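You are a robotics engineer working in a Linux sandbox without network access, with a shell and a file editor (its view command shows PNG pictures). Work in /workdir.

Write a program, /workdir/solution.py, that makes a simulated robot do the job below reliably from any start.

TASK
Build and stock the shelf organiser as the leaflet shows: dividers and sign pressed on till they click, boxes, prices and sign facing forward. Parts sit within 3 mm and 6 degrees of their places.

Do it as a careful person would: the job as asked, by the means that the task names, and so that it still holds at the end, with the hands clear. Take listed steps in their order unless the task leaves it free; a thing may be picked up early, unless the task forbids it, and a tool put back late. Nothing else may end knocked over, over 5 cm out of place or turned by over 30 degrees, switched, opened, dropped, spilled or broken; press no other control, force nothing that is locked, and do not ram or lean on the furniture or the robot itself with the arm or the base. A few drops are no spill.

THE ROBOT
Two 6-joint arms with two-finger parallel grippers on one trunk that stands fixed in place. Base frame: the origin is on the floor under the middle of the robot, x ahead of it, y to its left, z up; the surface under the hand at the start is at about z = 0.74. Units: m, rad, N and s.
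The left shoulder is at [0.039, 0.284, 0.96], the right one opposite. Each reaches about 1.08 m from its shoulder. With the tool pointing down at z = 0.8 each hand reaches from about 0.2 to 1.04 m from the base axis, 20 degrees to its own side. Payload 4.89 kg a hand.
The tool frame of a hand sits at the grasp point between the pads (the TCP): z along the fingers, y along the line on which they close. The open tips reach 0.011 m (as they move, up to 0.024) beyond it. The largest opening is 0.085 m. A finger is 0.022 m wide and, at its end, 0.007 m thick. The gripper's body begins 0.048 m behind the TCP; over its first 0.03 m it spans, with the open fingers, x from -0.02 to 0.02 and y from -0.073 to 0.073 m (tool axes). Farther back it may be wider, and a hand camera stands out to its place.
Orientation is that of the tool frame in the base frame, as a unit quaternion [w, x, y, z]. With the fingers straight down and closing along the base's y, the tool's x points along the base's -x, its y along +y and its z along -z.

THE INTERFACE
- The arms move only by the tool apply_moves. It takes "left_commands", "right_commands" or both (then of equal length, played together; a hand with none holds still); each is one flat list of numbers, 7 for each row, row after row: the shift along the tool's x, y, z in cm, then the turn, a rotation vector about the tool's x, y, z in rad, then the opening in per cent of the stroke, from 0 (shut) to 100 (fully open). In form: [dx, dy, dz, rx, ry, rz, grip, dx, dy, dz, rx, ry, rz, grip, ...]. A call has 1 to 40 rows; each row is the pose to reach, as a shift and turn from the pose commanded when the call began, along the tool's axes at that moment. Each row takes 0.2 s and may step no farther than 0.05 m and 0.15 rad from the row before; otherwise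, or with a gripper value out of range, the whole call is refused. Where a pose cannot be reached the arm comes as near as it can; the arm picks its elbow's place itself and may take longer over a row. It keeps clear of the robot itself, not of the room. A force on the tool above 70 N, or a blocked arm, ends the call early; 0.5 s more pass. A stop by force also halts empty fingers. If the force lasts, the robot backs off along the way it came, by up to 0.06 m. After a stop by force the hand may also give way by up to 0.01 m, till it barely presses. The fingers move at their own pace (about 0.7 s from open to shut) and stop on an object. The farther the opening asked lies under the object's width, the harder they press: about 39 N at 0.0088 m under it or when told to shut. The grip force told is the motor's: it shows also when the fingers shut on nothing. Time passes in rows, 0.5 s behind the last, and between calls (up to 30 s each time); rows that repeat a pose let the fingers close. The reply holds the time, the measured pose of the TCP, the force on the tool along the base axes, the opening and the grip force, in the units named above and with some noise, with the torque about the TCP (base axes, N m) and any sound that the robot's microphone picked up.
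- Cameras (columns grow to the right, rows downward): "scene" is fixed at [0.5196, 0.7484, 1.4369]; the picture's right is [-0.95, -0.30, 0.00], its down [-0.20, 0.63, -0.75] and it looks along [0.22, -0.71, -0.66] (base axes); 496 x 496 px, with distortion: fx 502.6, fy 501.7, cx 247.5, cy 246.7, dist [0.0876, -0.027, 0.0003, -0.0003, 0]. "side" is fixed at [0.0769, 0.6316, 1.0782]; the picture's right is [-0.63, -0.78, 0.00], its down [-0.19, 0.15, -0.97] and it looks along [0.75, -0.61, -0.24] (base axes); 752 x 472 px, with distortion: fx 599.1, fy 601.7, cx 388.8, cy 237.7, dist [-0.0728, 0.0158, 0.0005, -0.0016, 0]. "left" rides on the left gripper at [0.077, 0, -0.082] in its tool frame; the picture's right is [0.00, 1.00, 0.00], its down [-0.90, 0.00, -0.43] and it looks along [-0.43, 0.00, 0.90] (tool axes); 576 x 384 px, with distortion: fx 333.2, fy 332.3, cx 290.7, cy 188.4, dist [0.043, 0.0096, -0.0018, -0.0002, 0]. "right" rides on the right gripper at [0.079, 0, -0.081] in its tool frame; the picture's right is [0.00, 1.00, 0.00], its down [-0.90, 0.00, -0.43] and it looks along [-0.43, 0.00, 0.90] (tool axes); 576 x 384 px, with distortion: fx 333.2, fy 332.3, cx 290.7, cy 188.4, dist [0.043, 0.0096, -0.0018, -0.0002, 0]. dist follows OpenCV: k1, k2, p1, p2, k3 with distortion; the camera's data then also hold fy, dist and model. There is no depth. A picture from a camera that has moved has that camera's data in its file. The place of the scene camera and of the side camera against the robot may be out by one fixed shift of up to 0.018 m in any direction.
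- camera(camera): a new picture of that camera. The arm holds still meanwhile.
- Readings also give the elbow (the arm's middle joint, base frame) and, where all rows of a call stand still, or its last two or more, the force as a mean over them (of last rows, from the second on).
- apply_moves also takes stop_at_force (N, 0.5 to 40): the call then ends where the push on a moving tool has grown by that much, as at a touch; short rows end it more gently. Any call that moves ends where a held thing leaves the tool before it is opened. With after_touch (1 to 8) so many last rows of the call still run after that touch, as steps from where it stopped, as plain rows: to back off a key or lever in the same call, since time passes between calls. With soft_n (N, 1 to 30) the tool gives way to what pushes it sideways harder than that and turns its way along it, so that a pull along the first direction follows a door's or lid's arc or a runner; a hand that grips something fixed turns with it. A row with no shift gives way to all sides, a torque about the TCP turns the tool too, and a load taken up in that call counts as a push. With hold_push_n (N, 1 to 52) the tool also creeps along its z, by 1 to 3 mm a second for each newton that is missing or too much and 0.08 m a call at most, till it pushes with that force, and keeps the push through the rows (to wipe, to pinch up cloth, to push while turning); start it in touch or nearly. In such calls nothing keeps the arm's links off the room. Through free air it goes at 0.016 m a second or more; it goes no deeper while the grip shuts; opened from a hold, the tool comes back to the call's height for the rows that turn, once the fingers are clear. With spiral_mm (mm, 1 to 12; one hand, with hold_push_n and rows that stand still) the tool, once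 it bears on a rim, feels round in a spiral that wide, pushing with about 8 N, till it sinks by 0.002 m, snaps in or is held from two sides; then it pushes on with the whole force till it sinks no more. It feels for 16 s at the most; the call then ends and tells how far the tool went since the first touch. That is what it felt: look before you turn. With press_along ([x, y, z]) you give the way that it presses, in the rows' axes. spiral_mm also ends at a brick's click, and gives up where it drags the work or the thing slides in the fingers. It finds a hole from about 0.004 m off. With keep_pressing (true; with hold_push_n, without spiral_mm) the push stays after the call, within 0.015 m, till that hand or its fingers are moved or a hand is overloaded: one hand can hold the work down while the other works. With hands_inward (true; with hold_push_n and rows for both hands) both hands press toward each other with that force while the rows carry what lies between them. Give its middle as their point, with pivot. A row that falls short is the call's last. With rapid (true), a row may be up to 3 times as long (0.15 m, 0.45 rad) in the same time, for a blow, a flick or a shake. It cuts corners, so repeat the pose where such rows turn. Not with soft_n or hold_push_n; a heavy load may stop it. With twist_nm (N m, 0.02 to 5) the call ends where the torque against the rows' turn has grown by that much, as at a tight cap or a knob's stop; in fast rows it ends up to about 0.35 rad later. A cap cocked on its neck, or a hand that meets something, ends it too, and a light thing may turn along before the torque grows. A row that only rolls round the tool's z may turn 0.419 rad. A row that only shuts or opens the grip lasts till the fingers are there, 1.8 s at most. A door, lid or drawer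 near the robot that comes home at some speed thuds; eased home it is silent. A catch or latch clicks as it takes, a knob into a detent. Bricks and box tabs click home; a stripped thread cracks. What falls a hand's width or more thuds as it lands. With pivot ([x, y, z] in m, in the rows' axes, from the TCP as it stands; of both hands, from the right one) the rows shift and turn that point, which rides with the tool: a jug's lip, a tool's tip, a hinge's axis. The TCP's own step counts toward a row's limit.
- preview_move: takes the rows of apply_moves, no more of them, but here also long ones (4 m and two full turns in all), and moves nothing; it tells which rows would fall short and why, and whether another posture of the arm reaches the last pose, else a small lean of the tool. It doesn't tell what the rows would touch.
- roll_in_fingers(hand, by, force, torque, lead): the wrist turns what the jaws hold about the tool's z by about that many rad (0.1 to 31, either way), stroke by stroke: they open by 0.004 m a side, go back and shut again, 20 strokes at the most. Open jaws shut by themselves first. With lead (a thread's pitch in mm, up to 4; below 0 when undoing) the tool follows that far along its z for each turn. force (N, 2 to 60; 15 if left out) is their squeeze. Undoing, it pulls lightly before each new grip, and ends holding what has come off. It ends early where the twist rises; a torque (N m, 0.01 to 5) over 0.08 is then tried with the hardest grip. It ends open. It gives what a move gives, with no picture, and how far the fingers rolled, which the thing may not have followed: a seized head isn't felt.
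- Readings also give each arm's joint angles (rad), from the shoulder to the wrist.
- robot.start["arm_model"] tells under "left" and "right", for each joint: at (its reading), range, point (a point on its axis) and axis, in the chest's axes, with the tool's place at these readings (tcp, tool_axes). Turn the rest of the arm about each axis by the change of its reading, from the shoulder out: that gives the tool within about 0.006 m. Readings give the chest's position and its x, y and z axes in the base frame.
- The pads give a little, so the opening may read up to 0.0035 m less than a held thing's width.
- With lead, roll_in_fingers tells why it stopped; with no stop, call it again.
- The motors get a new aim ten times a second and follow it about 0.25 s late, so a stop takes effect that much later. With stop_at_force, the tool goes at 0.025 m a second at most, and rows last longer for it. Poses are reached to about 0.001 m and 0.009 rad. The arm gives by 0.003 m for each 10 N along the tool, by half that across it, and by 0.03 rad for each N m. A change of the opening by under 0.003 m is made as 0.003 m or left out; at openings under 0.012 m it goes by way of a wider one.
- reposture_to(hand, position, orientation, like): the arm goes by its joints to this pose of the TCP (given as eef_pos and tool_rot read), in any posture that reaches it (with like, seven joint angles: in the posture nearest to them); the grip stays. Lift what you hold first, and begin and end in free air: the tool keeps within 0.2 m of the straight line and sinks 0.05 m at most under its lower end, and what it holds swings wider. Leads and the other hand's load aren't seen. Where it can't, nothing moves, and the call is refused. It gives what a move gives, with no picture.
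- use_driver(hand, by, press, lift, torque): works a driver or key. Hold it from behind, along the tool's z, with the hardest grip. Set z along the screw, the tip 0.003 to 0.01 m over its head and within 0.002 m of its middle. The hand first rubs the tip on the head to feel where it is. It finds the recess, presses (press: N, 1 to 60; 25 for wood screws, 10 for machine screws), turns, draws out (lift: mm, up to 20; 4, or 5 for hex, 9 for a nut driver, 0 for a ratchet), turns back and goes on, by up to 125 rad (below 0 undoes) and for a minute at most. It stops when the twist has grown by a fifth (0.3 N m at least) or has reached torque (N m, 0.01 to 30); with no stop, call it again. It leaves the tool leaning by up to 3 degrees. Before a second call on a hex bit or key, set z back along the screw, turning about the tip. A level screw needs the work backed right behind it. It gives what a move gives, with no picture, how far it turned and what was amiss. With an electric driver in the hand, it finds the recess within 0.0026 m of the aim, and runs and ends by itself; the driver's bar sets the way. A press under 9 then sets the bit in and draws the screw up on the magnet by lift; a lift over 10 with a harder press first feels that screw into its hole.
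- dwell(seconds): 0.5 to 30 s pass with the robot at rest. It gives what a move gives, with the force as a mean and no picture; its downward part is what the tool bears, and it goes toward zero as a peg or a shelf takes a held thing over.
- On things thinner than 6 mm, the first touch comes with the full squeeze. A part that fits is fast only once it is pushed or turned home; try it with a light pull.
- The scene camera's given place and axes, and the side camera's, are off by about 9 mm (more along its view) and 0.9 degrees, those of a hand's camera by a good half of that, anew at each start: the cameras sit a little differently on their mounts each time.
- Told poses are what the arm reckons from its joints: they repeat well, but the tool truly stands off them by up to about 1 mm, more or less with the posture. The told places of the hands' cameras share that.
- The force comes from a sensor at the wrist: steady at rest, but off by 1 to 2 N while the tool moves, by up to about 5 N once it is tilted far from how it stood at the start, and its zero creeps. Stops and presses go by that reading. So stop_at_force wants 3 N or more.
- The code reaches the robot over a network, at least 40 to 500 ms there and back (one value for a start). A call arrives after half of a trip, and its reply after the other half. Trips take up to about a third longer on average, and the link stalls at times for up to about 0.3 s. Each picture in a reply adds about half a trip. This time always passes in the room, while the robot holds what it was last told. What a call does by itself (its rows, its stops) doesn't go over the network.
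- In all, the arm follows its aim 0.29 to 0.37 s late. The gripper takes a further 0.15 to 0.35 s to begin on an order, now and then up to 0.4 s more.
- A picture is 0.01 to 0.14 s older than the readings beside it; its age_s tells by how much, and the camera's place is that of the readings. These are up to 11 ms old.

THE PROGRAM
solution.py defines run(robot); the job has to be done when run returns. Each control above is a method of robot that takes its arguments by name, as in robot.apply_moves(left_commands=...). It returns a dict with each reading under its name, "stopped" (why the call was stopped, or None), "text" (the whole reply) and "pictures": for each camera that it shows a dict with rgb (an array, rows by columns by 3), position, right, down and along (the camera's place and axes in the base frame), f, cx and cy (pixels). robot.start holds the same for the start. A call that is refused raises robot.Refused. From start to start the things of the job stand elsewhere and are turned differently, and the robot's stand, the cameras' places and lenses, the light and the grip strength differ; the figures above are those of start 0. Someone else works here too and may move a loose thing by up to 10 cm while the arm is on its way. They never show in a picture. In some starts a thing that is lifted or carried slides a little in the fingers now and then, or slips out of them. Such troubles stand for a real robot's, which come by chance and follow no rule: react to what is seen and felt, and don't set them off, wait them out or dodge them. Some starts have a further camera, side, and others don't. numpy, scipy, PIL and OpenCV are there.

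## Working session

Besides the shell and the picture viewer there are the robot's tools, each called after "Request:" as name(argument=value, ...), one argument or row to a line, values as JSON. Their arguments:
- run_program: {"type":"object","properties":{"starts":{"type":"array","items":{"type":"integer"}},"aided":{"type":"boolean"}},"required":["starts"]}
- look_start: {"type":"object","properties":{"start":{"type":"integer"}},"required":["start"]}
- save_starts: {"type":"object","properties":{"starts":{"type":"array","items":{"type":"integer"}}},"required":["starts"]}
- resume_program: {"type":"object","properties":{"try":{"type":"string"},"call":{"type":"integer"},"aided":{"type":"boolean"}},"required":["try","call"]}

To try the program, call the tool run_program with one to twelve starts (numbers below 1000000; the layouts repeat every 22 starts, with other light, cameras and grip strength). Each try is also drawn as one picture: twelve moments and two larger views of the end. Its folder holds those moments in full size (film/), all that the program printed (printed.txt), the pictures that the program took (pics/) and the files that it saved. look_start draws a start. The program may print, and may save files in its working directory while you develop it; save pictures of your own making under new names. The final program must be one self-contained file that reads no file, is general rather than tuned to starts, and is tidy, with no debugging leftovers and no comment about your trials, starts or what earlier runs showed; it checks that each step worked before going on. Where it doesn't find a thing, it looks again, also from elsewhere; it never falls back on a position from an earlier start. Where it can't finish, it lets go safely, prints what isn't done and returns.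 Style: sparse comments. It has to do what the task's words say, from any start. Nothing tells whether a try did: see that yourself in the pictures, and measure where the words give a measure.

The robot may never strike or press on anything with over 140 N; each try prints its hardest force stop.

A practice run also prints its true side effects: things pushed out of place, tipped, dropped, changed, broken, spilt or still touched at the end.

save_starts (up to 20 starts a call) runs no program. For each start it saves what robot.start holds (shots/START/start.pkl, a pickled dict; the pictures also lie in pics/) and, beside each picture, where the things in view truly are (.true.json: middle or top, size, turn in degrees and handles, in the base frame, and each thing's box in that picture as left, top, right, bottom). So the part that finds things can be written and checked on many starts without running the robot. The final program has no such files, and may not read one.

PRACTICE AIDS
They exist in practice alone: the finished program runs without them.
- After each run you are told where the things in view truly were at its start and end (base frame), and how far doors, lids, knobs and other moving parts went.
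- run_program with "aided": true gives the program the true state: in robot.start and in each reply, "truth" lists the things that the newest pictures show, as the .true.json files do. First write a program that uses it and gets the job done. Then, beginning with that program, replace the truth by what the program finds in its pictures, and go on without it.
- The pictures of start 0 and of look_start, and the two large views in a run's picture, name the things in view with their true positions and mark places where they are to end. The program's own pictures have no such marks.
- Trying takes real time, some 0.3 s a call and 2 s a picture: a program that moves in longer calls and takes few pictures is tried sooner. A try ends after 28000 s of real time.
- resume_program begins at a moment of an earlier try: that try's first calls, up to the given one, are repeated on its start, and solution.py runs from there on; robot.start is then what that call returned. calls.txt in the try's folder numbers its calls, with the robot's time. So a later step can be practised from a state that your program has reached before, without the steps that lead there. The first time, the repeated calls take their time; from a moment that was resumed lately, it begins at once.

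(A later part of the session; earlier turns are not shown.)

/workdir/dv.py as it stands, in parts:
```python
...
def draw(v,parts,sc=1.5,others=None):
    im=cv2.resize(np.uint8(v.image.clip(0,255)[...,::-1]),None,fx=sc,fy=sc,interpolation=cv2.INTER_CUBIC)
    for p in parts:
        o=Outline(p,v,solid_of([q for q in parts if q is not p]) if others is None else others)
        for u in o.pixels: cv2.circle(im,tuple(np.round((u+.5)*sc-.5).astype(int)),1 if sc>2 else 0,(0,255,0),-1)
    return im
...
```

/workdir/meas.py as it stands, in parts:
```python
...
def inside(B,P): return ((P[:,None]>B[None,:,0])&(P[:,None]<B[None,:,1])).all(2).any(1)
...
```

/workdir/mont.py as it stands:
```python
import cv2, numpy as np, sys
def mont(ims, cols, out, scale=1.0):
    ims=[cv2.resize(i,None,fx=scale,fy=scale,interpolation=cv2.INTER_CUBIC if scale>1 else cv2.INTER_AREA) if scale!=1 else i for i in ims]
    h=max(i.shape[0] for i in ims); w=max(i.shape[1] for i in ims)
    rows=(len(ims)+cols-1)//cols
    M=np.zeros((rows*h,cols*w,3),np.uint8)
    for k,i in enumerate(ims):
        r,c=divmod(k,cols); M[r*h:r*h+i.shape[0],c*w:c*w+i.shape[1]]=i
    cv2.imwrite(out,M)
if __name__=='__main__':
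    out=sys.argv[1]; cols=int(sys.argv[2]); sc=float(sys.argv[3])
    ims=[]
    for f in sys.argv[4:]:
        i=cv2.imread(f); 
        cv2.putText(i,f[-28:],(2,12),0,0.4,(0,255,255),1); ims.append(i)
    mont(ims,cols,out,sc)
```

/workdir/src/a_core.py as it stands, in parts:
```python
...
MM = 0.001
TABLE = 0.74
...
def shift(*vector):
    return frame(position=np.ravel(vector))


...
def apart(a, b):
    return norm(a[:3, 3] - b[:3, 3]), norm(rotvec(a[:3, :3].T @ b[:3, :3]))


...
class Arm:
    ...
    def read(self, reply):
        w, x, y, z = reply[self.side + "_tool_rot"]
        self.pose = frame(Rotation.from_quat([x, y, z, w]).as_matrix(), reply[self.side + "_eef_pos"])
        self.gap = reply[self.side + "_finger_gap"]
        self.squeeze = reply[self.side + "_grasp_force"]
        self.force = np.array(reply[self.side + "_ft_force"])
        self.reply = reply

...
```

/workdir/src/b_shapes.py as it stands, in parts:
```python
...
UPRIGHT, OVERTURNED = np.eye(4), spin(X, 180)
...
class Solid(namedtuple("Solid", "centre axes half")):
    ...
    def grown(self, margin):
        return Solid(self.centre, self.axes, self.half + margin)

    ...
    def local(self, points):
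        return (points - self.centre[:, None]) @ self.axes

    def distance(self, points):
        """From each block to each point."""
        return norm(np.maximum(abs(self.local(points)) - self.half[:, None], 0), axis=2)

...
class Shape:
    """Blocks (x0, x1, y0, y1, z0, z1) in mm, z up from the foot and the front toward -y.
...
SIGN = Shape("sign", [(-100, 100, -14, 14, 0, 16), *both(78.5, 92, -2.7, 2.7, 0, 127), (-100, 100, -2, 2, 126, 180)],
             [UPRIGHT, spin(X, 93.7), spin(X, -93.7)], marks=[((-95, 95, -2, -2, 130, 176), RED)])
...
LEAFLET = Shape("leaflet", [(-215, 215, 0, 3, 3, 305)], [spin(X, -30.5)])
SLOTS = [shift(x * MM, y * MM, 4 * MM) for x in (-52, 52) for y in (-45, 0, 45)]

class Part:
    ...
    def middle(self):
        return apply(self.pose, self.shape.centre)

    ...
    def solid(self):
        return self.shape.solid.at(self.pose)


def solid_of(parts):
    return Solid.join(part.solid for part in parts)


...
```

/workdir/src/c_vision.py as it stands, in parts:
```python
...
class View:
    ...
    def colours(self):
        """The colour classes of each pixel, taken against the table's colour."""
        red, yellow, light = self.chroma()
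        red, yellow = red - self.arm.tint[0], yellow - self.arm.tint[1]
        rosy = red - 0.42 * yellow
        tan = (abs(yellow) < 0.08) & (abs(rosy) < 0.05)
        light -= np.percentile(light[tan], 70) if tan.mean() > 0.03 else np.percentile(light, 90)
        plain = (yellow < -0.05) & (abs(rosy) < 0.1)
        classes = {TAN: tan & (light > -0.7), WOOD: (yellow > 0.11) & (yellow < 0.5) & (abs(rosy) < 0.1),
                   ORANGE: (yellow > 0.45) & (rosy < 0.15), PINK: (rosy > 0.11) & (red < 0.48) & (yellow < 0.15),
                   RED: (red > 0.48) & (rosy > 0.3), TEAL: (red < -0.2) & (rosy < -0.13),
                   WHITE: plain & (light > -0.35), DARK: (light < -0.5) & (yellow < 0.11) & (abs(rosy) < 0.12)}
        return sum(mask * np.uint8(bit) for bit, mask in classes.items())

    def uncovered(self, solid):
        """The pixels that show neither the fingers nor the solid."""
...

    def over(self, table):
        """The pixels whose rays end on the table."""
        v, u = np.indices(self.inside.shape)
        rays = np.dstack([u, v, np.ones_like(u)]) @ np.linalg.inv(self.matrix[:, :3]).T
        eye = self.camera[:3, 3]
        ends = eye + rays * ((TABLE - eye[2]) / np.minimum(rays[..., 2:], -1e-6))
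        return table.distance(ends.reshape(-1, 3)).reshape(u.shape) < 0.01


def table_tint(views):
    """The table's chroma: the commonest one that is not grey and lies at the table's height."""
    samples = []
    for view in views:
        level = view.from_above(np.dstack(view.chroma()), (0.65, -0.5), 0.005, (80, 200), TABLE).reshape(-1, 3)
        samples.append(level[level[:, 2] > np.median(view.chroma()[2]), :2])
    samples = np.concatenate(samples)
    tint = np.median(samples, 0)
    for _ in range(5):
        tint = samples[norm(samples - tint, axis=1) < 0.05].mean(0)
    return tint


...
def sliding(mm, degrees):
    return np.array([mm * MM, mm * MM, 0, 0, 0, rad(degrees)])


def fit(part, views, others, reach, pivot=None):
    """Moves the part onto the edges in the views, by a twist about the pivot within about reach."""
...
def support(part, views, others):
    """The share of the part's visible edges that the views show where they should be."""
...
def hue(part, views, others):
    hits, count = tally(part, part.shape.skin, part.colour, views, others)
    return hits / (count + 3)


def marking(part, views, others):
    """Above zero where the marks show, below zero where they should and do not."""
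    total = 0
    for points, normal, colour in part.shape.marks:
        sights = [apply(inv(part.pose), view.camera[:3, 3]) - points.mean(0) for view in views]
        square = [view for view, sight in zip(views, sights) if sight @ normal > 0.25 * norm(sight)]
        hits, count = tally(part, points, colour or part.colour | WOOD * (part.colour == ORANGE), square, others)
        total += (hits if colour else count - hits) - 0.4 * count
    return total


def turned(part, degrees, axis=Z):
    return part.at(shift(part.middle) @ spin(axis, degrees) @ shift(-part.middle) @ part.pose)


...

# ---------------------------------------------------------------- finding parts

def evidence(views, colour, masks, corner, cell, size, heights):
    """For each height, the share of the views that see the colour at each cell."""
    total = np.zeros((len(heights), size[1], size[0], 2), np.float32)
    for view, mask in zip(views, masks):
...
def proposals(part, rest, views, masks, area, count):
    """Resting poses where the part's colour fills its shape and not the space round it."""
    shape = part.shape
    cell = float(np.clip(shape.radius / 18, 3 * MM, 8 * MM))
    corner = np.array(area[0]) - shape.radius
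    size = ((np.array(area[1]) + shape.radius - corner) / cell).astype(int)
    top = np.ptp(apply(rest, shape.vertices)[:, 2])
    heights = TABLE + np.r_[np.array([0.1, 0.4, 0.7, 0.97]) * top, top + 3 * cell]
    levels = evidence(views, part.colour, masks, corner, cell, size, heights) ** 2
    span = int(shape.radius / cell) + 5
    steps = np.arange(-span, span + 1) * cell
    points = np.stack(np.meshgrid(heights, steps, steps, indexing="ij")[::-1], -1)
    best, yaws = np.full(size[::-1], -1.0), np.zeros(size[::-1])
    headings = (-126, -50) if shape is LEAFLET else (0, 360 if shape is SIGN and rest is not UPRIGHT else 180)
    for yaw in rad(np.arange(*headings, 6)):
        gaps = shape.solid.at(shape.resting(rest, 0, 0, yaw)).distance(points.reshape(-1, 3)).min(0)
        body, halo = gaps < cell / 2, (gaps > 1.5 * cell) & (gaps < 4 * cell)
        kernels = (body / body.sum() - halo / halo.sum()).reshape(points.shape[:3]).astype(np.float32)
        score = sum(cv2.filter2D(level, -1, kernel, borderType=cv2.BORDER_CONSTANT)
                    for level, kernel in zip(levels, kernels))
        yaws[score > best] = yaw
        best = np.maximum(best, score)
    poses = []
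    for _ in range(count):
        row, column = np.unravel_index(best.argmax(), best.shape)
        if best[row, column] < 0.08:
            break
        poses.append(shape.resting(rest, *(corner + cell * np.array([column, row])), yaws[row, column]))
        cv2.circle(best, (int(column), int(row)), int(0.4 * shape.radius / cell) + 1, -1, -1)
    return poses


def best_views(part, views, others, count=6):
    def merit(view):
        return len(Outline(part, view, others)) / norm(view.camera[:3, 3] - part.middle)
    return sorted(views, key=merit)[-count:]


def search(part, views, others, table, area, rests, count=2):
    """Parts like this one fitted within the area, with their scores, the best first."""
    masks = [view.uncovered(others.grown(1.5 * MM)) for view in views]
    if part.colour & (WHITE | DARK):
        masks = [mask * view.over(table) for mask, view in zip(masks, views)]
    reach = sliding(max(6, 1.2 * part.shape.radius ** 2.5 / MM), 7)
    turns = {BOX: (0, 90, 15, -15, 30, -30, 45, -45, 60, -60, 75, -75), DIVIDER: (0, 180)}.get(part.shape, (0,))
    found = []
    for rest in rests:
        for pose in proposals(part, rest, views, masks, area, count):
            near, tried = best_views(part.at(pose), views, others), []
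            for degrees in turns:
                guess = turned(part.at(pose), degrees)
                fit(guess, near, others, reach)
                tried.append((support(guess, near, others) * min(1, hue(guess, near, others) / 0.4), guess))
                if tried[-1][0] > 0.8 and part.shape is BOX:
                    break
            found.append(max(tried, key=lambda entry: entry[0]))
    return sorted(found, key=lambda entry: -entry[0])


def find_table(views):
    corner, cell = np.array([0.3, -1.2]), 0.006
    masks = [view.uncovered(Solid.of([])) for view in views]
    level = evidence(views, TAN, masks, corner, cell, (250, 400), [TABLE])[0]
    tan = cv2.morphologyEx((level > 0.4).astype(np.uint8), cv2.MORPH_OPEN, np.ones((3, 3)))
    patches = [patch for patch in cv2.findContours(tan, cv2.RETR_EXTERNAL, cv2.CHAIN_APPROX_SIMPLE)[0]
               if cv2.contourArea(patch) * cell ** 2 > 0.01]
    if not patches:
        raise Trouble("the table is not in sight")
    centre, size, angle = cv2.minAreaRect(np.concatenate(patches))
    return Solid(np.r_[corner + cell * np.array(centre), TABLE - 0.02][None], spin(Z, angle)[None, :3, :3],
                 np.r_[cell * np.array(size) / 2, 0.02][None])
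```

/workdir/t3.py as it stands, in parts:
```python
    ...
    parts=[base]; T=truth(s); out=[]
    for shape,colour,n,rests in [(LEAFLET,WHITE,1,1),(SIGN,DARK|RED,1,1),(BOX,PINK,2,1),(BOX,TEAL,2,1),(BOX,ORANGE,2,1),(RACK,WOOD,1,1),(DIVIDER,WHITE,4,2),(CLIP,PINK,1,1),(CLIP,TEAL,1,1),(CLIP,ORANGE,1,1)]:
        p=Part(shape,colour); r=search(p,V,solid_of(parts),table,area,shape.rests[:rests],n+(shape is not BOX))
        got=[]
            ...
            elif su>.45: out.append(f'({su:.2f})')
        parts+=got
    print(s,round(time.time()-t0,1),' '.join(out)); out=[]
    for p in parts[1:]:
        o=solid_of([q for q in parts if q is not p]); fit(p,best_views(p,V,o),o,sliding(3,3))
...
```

View /workdir/tmp/a.png

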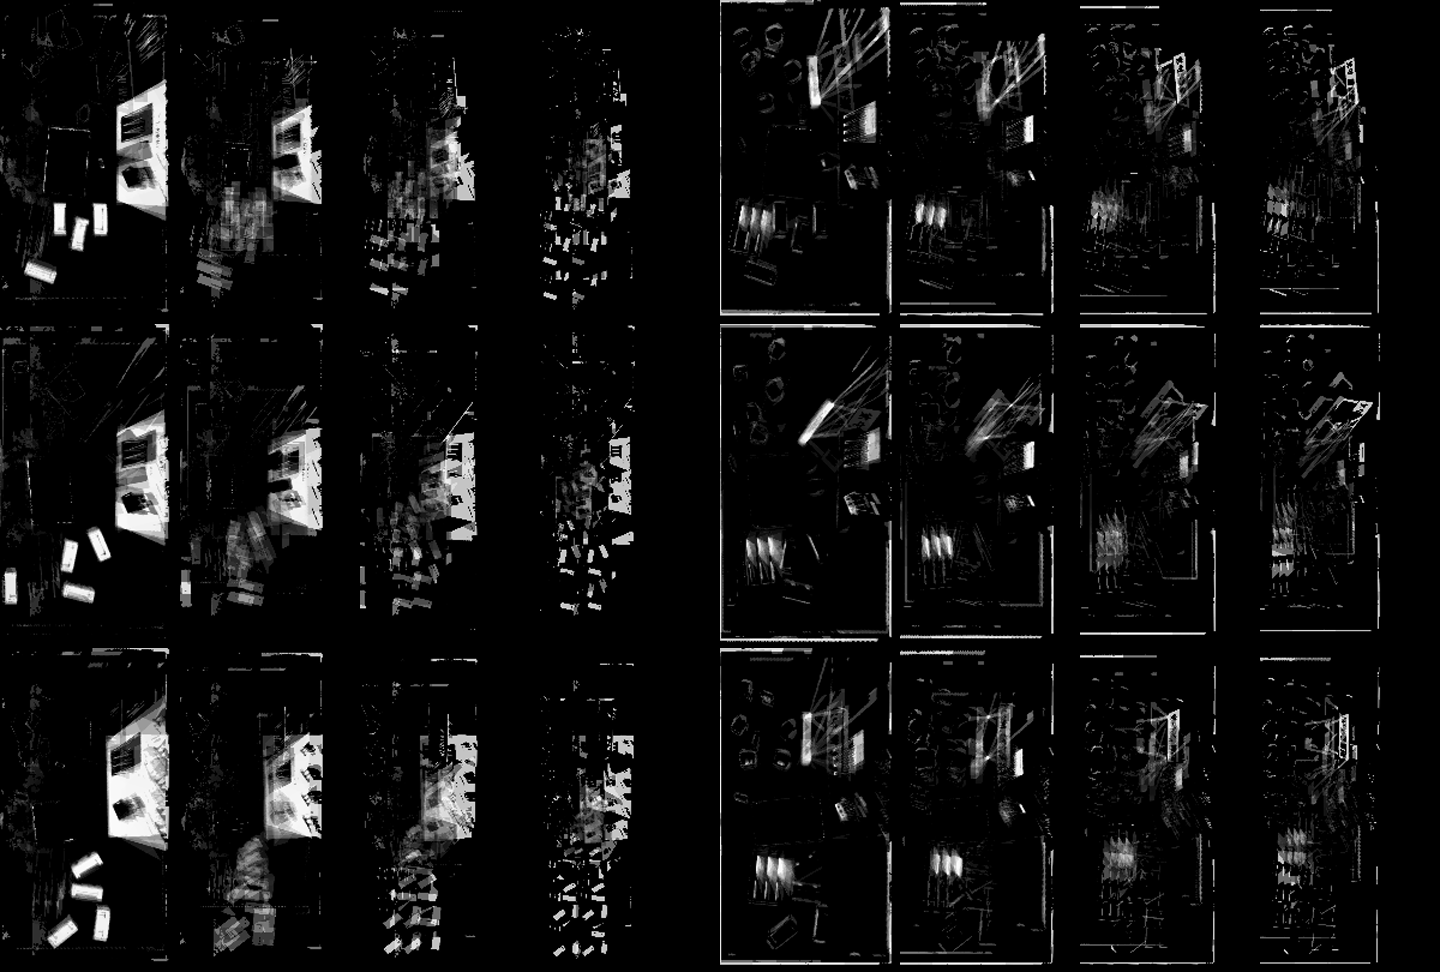

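```bash
cd /workdir; python3 - <<'E'
s=open('src/c_vision.py').read()
s=s.replace("""    heights = TABLE + np.r_""","""    top = top if top < 0.15 else 0.016
    heights = TABLE + np.r_""")
s=s.replace("return table.distance(ends.reshape(-1, 3)).reshape(u.shape) < 0.01","return table.grown(-0.01).distance(ends.reshape(-1, 3)).reshape(u.shape) < 0.0105")
s=s.replace("""        return table.grown(-0.01).distance(ends.reshape(-1, 3)).reshape(u.shape) < 0.0105""","""        return (abs(table.local(ends.reshape(-1, 3))[0]) < table.half[0] - 6 * MM)[:, :2].all(1).reshape(u.shape)""")
s=s.replace("""    poses = []
    for _ in range(count):""","""    poses, rim = [], int((shape.radius + shape.size.min() / 2 + 0.07 * (shape is LEAFLET)) / cell) - 2
    best[:rim], best[-rim:], best[:, :rim], best[:, -rim:] = -1, -1, -1, -1
    for _ in range(count):""")
open('src/c_vision.py','w').write(s)
s=open('t3.py').read()
s=s.replace("(LEAFLET,WHITE,1,1)","(LEAFLET,WHITE|DARK|ORANGE|PINK|TEAL,1,1)").replace("n+(shape is not BOX)","n+1")
open('t3.py','w').write(s)
E
(python3 t3.py 'range(6)' > tmp/o1 2>&1 &  python3 t3.py 'range(6,11)' > tmp/o2 2>&1; wait); cat tmp/o1 tmp/o2 | sed 's/\[ 0.[56].*//'
```

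```text
0 44.3 lea 0.77 sig 0.89 box 0.88 box 0.86 box 0.83 box 0.82 box 0.95 box 0.93 rac 0.74 div 0.89 div 0.88 div 0.85 div 0.84 pri 0.87 (0.60) pri 0.90 (0.56) pri 0.95 (0.68)
    sign 243 -95 1,-0,f67 0,0,f143 0,1,f26 1,-1,f39 0,-1,f0 1,-0,f99 0,-1,f121 1,-0,f401 1,0,f73 leaf [ 1.107 -0.068] -90 
1 44.8 lea 0.69 sig 0.82 box 0.86 box 0.84 box 0.93 box 0.89 box 0.86 box 0.86 rac 0.71 div 0.84 div 0.82 div 0.82 div 0.81 pri 0.86 (0.58) pri 0.85 (0.66) pri 0.76 (0.56)
    sign 427 -89 0,0,f133 1,0,f54 1,-0,f30 1,0,f60 1,0,f50 1,-0,f127 1,0,f62 1,0,f279 1,1,f0 leaf [1.067 0.156] -89 
2 43.9 lea 0.72 sig 0.81 (0.47) box 0.85 box 0.81 box 0.87 box 0.82 box 0.92 box 0.69 rac 0.70 div 0.85 div 0.83 div 0.78 div 0.55 pri 0.82 pri 0.64 pri 0.90 (0.73)
    sign 172 -66 0,-1,f94 1,1,f20 1,1,f11 0,1,f61 0,-0,f113 0,-1,f74 1,-0,f173 1,-0,f82 1,-0,f191 leaf [ 1.084 -0.057] -90 
3 44.2 lea 0.78 (0.57) sig 0.87 box 0.84 box 0.78 box 0.95 box 0.86 box 0.95 box 0.90 rac 0.77 div 0.86 div 0.85 div 0.83 div 0.83 pri 0.84 (0.63) pri 0.89 (0.52) pri 0.94 (0.63)
    sign 697 -94 1,-0,f89 1,1,f18 0,1,f66 1,-0,f79 1,-0,f24 1,0,f28 0,-0,f161 0,-180,f5 1,-0,f52 leaf [1.104 0.064] -89 
4 44.7 lea 0.83 sig 0.90 (0.46) box 0.82 box 0.76 box 0.93 box 0.84 box 0.93 box 0.86 rac 0.63 div 0.88 div 0.84 div 0.84 div 0.59 pri 0.86 (0.56) pri 0.93 (0.61) pri 0.86 (0.55)
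    sign 374 -101 0,0,f18 1,-1,f63 1,0,f63 1,0,f0 1,-0,f108 1,-0,f24 1,0,f107 1,-0,f165 0,0,f56 leaf [1.102 0.03 ] -90 
5 28.2 lea 0.66 sig 0.81 box 0.78 box 0.78 box 0.84 box 0.81 box 0.91 box 0.88 rac 0.65 div 0.87 div 0.84 div 0.77 div 0.75 pri 0.85 (0.62) pri 0.86 (0.61) pri 0.86 (0.85)
    sign 348 -89 1,0,f22 1,-1,f25 1,0,f45 1,-0,f226 0,-0,f19 1,0,f120 1,-0,f191 0,-0,f229 0,-0,f58 leaf [1.065 0.026] -89 
6 50.5 lea 0.69 (0.69) sig 0.86 box 0.91 box 0.79 box 0.96 box 0.57 box 0.97 box 0.94 rac 0.77 div 0.90 div 0.87 div 0.86 div 0.50 (0.50) pri 0.90 (0.52) pri 0.91 pri 0.95 (0.59)
    sign 307 -89 1,0,f116 1,-0,f26 1,-1,f76 6,-91,f49 0,0,f53 1,-0,f26 1,-0,f158 1,1,f582 1,-0,f122 leaf [ 1.075 -0.016] -92 
7 44.9 lea 0.62 sig 0.89 (0.48) box 0.86 box 0.84 (0.47) box 0.92 box 0.88 box 0.95 box 0.91 (0.51) rac 0.78 div 0.89 div 0.86 div 0.86 div 0.71 (0.46) pri 0.91 (0.56) pri 0.93 (0.57) pri 0.94 (0.55)
    sign 141 -53 1,-0,f84 1,0,f16 1,0,f34 1,1,f173 1,0,f110 1,-0,f26 1,0,f182 0,-1,f102 0,-0,f38 leaf [1.107 0.031] -89 
8 44.6 lea 0.73 (0.52) sig 0.84 box 0.87 box 0.74 box 0.93 box 0.85 box 0.95 box 0.93 rac 0.68 div 0.86 div 0.85 div 0.85 div 0.81 pri 0.88 (0.53) pri 0.89 (0.62) pri 0.93 (0.58)
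    sign 302 -89 1,-0,f158 0,-1,f25 0,-0,f91 1,0,f15 0,-1,f42 1,0,f20 1,-0,f125 0,0,f222 1,-0,f30 leaf [ 1.066 -0.14 ] -91 
9 41.0 lea 0.91 (0.64) sig 0.86 box 0.88 box 0.80 box 0.89 box 0.83 box 0.92 box 0.84 rac 0.73 div 0.87 div 0.86 div 0.83 div 0.65 pri 0.89 (0.59) pri 0.91 pri 0.91 (0.57)
    sign 424 -79 2,-0,f155 1,-0,f95 2,-1,f40 1,-1,f54 1,0,f24 2,0,f9 1,0,f62 2,0,f110 2,0,f81 leaf [ 1.104 -0.059] -92 
10 42.4 lea 0.21 sig 0.93 box 0.93 box 0.90 box 0.93 box 0.93 (0.48) box 0.93 box 0.20 rac 0.76 div 0.91 div 0.90 div 0.89 div 0.67 (0.48) pri 0.93 (0.48) pri 0.95 (0.46) pri 0.90 (0.51)
    sign 229 -75 0,-0,f22 0,0,f46 0,0,f195 1,-180,f0 0,179,f0 33,91,f91 1,-0,f56 0,-0,f261 1,1,f103 leaf 
```

```bash
cd /workdir; python3 - <<'E'
s=open('src/c_vision.py').read()
s=s.replace("ORANGE: (yellow > 0.45) & (rosy < 0.15)","ORANGE: (yellow > 0.2) & (rosy < 0.15)").replace("colour or part.colour | WOOD * (part.colour == ORANGE)","colour or part.colour")
a=s.index("    reach = sliding(max(6"); b=s.index("def find_table")
s=s[:a]+'''    reach = sliding(max(8, 0.1 * part.shape.radius / MM), 7)
    found = []
    for rest in rests:
        for pose in proposals(part, rest, views, masks, area, count):
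            near, tried = best_views(part.at(pose), views, others), []
            for guess in variants(part.at(pose)):
                fit(guess, near, others, reach)
                tried.append((support(guess, near, others) * min(1, hue(guess, near, others) / 0.4), guess))
                if tried[-1][0] > 0.8:
                    break
            found.append(max(tried, key=lambda entry: entry[0]))
    return sorted(found, key=lambda entry: -entry[0])


'''+s[b:]
s=s.replace('''def search(part''','''def variants(part):
    """The poses that colour alone does not tell apart."""
    if part.shape is LEAFLET:
        return [part.at(part.pose @ shift(0.04 * k, 0, 0)) for k in (0, 1, -1, 2, -2, 3, -3)]
    turns = {BOX: (0, 90, 15, -15, 30, -30, 45, -45, 60, -60, 75, -75), DIVIDER: (0, 180, 10, -10, 170, 190),
             CLIP: (0, 15, -15)}
    return [turned(part, degrees) for degrees in turns.get(part.shape, (0,))]


def search(part''')
s=s.replace("""        masks = [mask * view.over(table) for mask, view in zip(masks, views)]
""","""        masks = [mask * view.over(table) for mask, view in zip(masks, views)]
""")
open('src/c_vision.py','w').write(s)
s=open('t3.py').read()
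s=s.replace("(RACK,WOOD,1,1),","").replace("(SIGN,DARK|RED,1,1),","(SIGN,DARK|RED,1,1),(RACK,WOOD,1,1),")
s=s.replace("        parts+=got\n","        parts+=got\n        ims+=[draw(best_views(q,V,solid_of(parts[:-len(got)]),1)[0],[q],1) for su,q in r if q in got and su<.7 and shape is not RACK]\n")
s+="mont(ims,3,f'tmp/a{s}.png')\n"
open('t3.py','w').write(s)
E
(python3 t3.py '(2,4,6)' > tmp/o1 2>&1 &  python3 t3.py '(7,9,10)' > tmp/o2 2>&1; wait); cat tmp/o1 tmp/o2 | sed 's/\[ 0.[56].*//'; python3 mont.py tmp/a.png 1 1 tmp/a6.png tmp/a10.png
```

```text
2 63.1 lea 0.76 sig 0.82 (0.49) rac 0.70 box 0.85 box 0.81 box 0.86 box 0.82 box 0.92 box 0.69 div 0.88 div 0.85 div 0.83 div 0.78 (0.50) pri 0.81 (0.74) pri 0.66 pri 0.89 (0.84)
    sign 172 -66 0,-1,f94 1,1,f20 1,1,f12 0,1,f61 0,-0,f117 0,-1,f79 1,-0,f173 1,-0,f82 1,-0,f199 leaf [ 1.084 -0.069] -90 
4 54.3 lea 0.83 sig 0.90 rac 0.63 box 0.82 box 0.76 box 0.93 box 0.84 box 0.93 box 0.86 div 0.88 div 0.87 div 0.84 div 0.84 (0.52) pri 0.86 (0.85) pri 0.92 (0.62) pri 0.89 (0.47)
    sign 374 -101 0,0,f18 1,-1,f63 1,0,f63 1,0,f0 1,-0,f108 1,-0,f24 1,0,f107 1,-0,f166 0,0,f64 leaf [1.102 0.03 ] -90 
6 51.3 lea 0.87 (0.81) sig 0.86 rac 0.77 box 0.91 box 0.79 box 0.95 box 0.93 (0.54) box 0.97 box 0.94 div 0.90 div 0.87 div 0.86 div 0.81 (0.60) pri 0.91 (0.90) pri 0.92 pri 0.95 (0.68)
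    sign 307 -89 1,0,f116 1,-0,f26 1,-1,f76 1,-0,f166 0,0,f53 1,-0,f26 1,-0,f158 1,1,f583 1,-0,f122 leaf [1.079 0.08 ] -92 
7 58.0 lea 0.62 sig 0.89 (0.51) rac 0.78 box 0.86 box 0.84 (0.53) box 0.92 box 0.88 box 0.95 box 0.91 (0.57) div 0.89 div 0.87 div 0.86 div 0.86 (0.46) pri 0.91 (0.77) pri 0.93 (0.57) pri 0.93 (0.66)
    sign 141 -53 1,-0,f84 1,0,f16 1,0,f34 1,1,f173 1,0,f110 1,-0,f49 1,0,f182 0,-1,f102 0,-0,f61 leaf [1.107 0.031] -89 
9 56.1 lea 0.91 (0.86) sig 0.87 rac 0.73 box 0.88 box 0.80 box 0.89 box 0.83 box 0.92 box 0.83 div 0.87 div 0.86 div 0.83 div 0.83 pri 0.89 (0.60) pri 0.91 (0.64) pri 0.90 (0.89)
    sign 424 -79 2,-0,f155 1,-0,f95 2,-1,f40 1,-1,f54 1,0,f35 2,0,f21 1,0,f62 2,0,f110 2,0,f81 leaf [ 1.104 -0.059] -92 
10 60.0 lea 0.26 sig 0.93 rac 0.73 box 0.92 box 0.90 box 0.94 box 0.93 (0.51) box 0.94 box 0.60 div 0.92 div 0.90 div 0.89 div 0.87 (0.48) pri 0.93 (0.53) pri 0.94 (0.57) pri 0.91 (0.63)
    sign 238 -75 0,0,f30 0,1,f16 1,0,f13 0,0,f120 1,-1,f16 42,-128,f0 1,0,f77 0,1,f99 1,0,f132 leaf 
```

View /workdir/tmp/a.png

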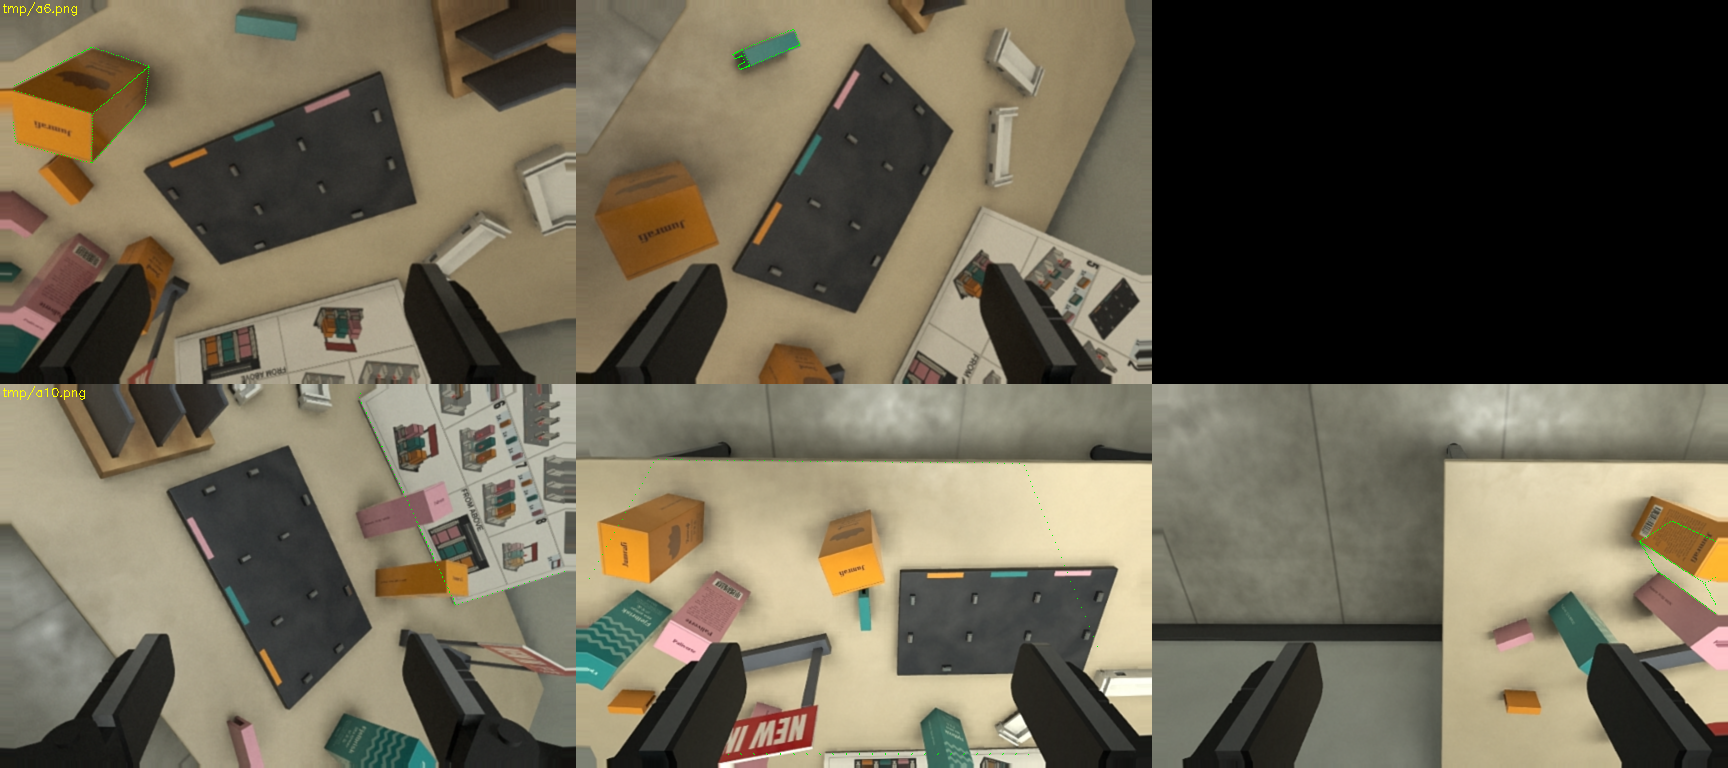

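```bash
cd /workdir; python3 - <<'E'
s=open('src/b_shapes.py').read()
s=s.replace("SLOTS = [","""FOOTPRINTS = {SIGN: Shape("foot", [(-100, 100, -14, 14, 0, 16)]), LEAFLET: Shape("foot", [(-215, 215, 0, 60, 0, 6)])}
SLOTS = [""")
open('src/b_shapes.py','w').write(s)
s=open('src/c_vision.py').read()
s=s.replace("""    shape = part.shape
    cell = float(""","""    shape = part.shape
    if shape in FOOTPRINTS and rest is shape.rests[0]:
        return [pose @ rest for pose in proposals(Part(FOOTPRINTS[shape], part.colour), UPRIGHT, views, masks, area, count)]
    cell = float(""")
s=s.replace("    top = top if top < 0.15 else 0.016\n","")
s=s.replace("""(-126, -50) if shape is LEAFLET else (0, 360 if shape is SIGN and rest is not UPRIGHT else 180)""","""(-180, 180 if shape is SIGN else 0)""")
s=s.replace("int((shape.radius + shape.size.min() / 2 + 0.07 * (shape is LEAFLET)) / cell) - 2","int(shape.radius / cell)")
open('src/c_vision.py','w').write(s)
s=open('t3.py').read()
s=s.replace("table,area,shape","table,(area[0]+.12,area[1]-.12) if shape is LEAFLET else area,shape").replace("mont(ims,3,f'tmp/a{s}.png')\n","")
open('t3.py','w').write(s)
E
(python3 t3.py 'range(6)' > tmp/o1 2>&1 &  python3 t3.py 'range(6,11)' > tmp/o2 2>&1; wait); cat tmp/o1 tmp/o2 | sed 's/\[ 0.[56].*//' | sed 's/(0.[0-9]*) *//g'
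```

```text
0 58.6 lea 0.78 sig 0.89 rac 0.74 box 0.87 box 0.86 box 0.83 box 0.82 box 0.95 box 0.94 div 0.89 div 0.88 div 0.85 div 0.84 pri 0.87 pri 0.91 pri 0.95 
    sign 244 -95 1,-0,f67 0,0,f142 0,1,f26 1,-1,f39 0,179,f0 1,-0,f105 0,-1,f121 1,-0,f401 1,0,f96 leaf [ 1.107 -0.068] -90 
1 60.9 lea 0.69 sig 0.82 rac 0.71 box 0.86 box 0.84 box 0.93 box 0.89 box 0.86 box 0.86 div 0.84 div 0.82 div 0.82 div 0.81 pri 0.86 pri 0.84 pri 0.78 
    sign 426 -89 0,0,f133 1,0,f54 1,-0,f30 1,0,f60 1,0,f50 1,-0,f127 1,0,f61 1,0,f279 1,-179,f0 leaf [1.068 0.139] -89 
2 58.1 lea 0.71 sig 0.82 rac 0.70 box 0.85 box 0.81 box 0.86 box 0.82 box 0.92 box 0.69 div 0.88 div 0.85 div 0.83 div 0.82 pri 0.81 pri 0.66 pri 0.89 
    sign 171 -66 0,-1,f94 1,1,f20 1,1,f12 0,1,f61 0,-0,f117 0,-1,f79 1,-0,f173 1,-0,f82 1,-0,f199 leaf [ 1.084 -0.057] -90 
3 58.1 lea 0.31 sig 0.87 rac 0.77 box 0.84 box 0.78 box 0.95 box 0.86 box 0.95 box 0.90 div 0.87 div 0.87 div 0.84 div 0.83 pri 0.55 pri 0.89 pri 0.95 
    sign 697 -94 1,-0,f89 1,1,f18 0,1,f66 1,-0,f79 1,-0,f58 1,0,f55 337,94,f11 0,-180,f7 1,-0,f52 leaf [1.207 0.312] -148 
4 59.6 lea 0.83 sig 0.90 rac 0.63 box 0.83 box 0.76 box 0.93 box 0.84 box 0.93 box 0.86 div 0.88 div 0.87 div 0.84 div 0.84 pri 0.86 pri 0.92 pri 0.89 
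    sign 375 -101 0,0,f18 1,-1,f63 1,0,f63 1,-180,f0 1,-0,f108 1,-0,f24 1,0,f107 1,-0,f166 0,0,f65 leaf [1.102 0.03 ] -90 
5 35.8 lea 0.66 sig 0.81 rac 0.65 box 0.78 box 0.77 box 0.84 box 0.81 box 0.91 box 0.88 div 0.87 div 0.84 div 0.78 div 0.77 pri 0.85 pri 0.86 pri 0.86 
    sign 348 -89 1,0,f21 1,-1,f25 1,0,f44 1,-0,f226 0,-0,f21 1,0,f120 1,-0,f192 0,-0,f230 0,-0,f58 leaf [1.065 0.026] -89 
6 61.7 lea 0.81 sig 0.86 rac 0.77 box 0.91 box 0.79 box 0.95 box 0.93 box 0.97 box 0.94 div 0.90 div 0.87 div 0.86 div 0.81 pri 0.91 pri 0.92 pri 0.95 
    sign 307 -89 1,0,f116 1,-0,f26 1,-1,f76 1,-0,f166 0,0,f53 1,-0,f26 1,-0,f158 1,1,f581 1,-0,f122 leaf [1.079 0.08 ] -92 
7 61.7 lea 0.65 sig 0.89 rac 0.78 box 0.86 box 0.84 box 0.92 box 0.88 box 0.95 box 0.91 div 0.89 div 0.88 div 0.87 div 0.86 pri 0.91 pri 0.92 pri 0.93 
    sign 139 -53 1,-0,f84 1,0,f16 1,0,f34 1,1,f173 1,0,f110 1,-0,f49 1,0,f182 0,-1,f102 0,-0,f61 leaf [1.107 0.031] -89 
8 56.4 lea 0.73 sig 0.84 rac 0.68 box 0.87 box 0.75 box 0.93 box 0.85 box 0.95 box 0.93 div 0.86 div 0.85 div 0.85 div 0.81 pri 0.88 pri 0.89 pri 0.93 
    sign 299 -89 1,-0,f158 0,-1,f25 0,-0,f91 1,0,f15 0,-1,f42 1,0,f23 1,-0,f125 0,0,f222 1,-0,f40 leaf [ 1.066 -0.14 ] -91 
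9 54.5 lea 0.91 sig 0.87 rac 0.73 box 0.88 box 0.80 box 0.89 box 0.83 box 0.92 box 0.83 div 0.86 div 0.86 div 0.85 div 0.83 pri 0.89 pri 0.91 pri 0.90 
    sign 423 -79 2,-0,f155 1,-0,f95 2,-1,f40 1,-1,f54 1,0,f35 2,0,f21 1,0,f62 2,0,f110 2,0,f81 leaf [ 1.104 -0.059] -92 
10 63.5 lea 0.29 sig 0.93 rac 0.76 box 0.93 box 0.90 box 0.95 box 0.94 box 0.96 box 0.90 div 0.90 div 0.87 div 0.45 div 0.34 pri 0.93 pri 0.91 pri 0.90 
    sign 363 -75 1,0,f74 0,0,f52 1,0,f34 0,0,f218 0,-0,f26 1,-0,f31 1,0,f77 0,-1,f339 1,0,f132 leaf [0.975 0.239] -65 
```

```bash
cd /workdir; python3 - <<'E'
s=open('src/c_vision.py').read()
a=s.index("def search(part"); b=s.index("def find_table")
s=s[:a]+'''def search(part, views, others, table, area, rests, wanted=1):
    """Up to so many parts like this one fitted within the area, with their scores, the best first."""
    masks = [view.uncovered(others.grown(1.5 * MM)) for view in views]
    if part.colour & (WHITE | DARK):
        masks = [mask * view.over(table) for mask, view in zip(masks, views)]
    reach = sliding(max(8, 0.1 * part.shape.radius / MM), 7)
    found = []
    for rest in rests:
        for pose in proposals(part, rest, views, masks, area, wanted + (7 if part.shape is LEAFLET else 2)):
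            if sum(score > SURE for score, _ in found) >= wanted:
                break
            near = best_views(part.at(pose), views, others)
            for guess in variants(part.at(pose)):
                fit(guess, near, others, reach)
                score = likeness(guess, near, others)
                rivals = [entry for entry in found if entry[1].solid.distance(guess.middle[None]).min() < 0.02]
                if all(score > entry[0] for entry in rivals):
                    found = [entry for entry in found if entry not in rivals] + [(score, guess)]
                if score > SURE or score < 0.1:
                    break
    return sorted(found, key=lambda entry: -entry[0])[:wanted]


'''+s[b:]
s=s.replace('''def marking(''','''def likeness(part, views, others):
    return support(part, views, others) * min(1, hue(part, views, others) / 0.4)


def marking(''')
s=s.replace("# ---------------------------------------------------------------- finding parts\n","# ---------------------------------------------------------------- finding parts\n\nSURE, PLAUSIBLE = 0.78, 0.55\n\n")
s=s.replace("""    def over(self, table):
        \"\"\"The pixels whose rays end on the table.\"\"\"
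""","""    @cache
    def over(self, table):
        \"\"\"The pixels whose rays end on the table.\"\"\"
""") if 0 else s
a=s.index("    def over(self"); b=s.index("def table_tint")
s=s[:a]+'''    def over(self, table):
        """The pixels whose rays end on the table."""
        cell = 4 * MM
        size = (2 * table.half[0, :2] / cell).astype(int) - 2
        corner = table.centre[0] - table.axes[0] @ np.r_[(size - 1) * cell / 2, -table.half[0, 2]]
        plane = np.r_[np.c_[table.axes[0, :, :2] * cell, corner], [Z]]
        return cv2.warpPerspective(np.ones(size[::-1], np.uint8), self.matrix @ plane, self.inside.shape[::-1],
                                   flags=cv2.INTER_NEAREST)


'''+s[b:]
open('src/c_vision.py','w').write(s)
s=open('t3.py').read()
s=s.replace("shape.rests[:rests],n+1)","shape.rests[:rests],n)")
open('t3.py','w').write(s)
E
python3 -m cProfile -s tottime t3.py '(3,10)' | head -24 | cut -c1-220
```

```text
3 29.6 lea 0.83 sig 0.87 rac 0.77 box 0.84 box 0.78 box 0.95 box 0.86 box 0.95 box 0.90 div 0.87 div 0.84 div 0.83 div 0.83 pri 0.84 pri 0.89 pri 0.94
    sign 697 -94 1,-0,f89 1,1,f18 0,1,f66 1,-0,f79 1,-0,f58 1,0,f55 0,-0,f161 0,-180,f7 1,-0,f52 leaf [1.104 0.064] -89 [ 0.6  -0.55  1.33  0.75]
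10 26.3 lea 0.44 sig 0.93 rac 0.76 box 0.93 box 0.90 box 0.95 box 0.93 box 0.96 box 0.90 div 0.91 div 0.90 div 0.89 div 0.86 pri 0.93 pri 0.91 pri 0.90
    sign 363 -75 1,0,f74 0,0,f52 1,0,f34 0,0,f218 0,-0,f26 1,-0,f31 1,0,f77 0,-1,f339 1,0,f132 leaf [ 1.256 -0.06 ] -13 [ 0.59 -0.6   1.32  0.7 ]
         6416755 function calls (6368319 primitive calls) in 61.789 seconds

   Ordered by: internal time

   ncalls  tottime  percall  cumtime  percall filename:lineno(function)
     3300   17.191    0.005   17.191    0.005 {filter2D}
   249614   12.384    0.000   12.384    0.000 {method 'reduce' of 'numpy.ufunc' objects}
     8526    3.315    0.000   10.564    0.001 c_vision.py:133(contrast)
     2596    3.168    0.001    3.168    0.001 {warpPerspective}
     2757    2.991    0.001    3.085    0.001 _shape_base_impl.py:61(take_along_axis)
    11274    2.171    0.000   10.604    0.001 b_shapes.py:45(hides)
      476    1.985    0.004   13.258    0.028 c_vision.py:170(sweep)
     8570    1.779    0.000    1.779    0.000 {remap}
    10885    1.409    0.000   14.661    0.001 c_vision.py:111(__init__)
    35197    1.363    0.000    1.363    0.000 b_shapes.py:38(local)
     2464    1.039    0.000    4.216    0.002 c_vision.py:75(from_above)
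    20957    0.852    0.000    0.886    0.000 _methods.py:98(_clip)
    71286    0.700    0.000    0.700    0.000 {method 'astype' of 'numpy.ndarray' objects}
    12410    0.526    0.000   13.526    0.001 c_vision.py:62(sees)
    64055    0.454    0.000    5.025    0.000 _methods.py:117(_mean)
```

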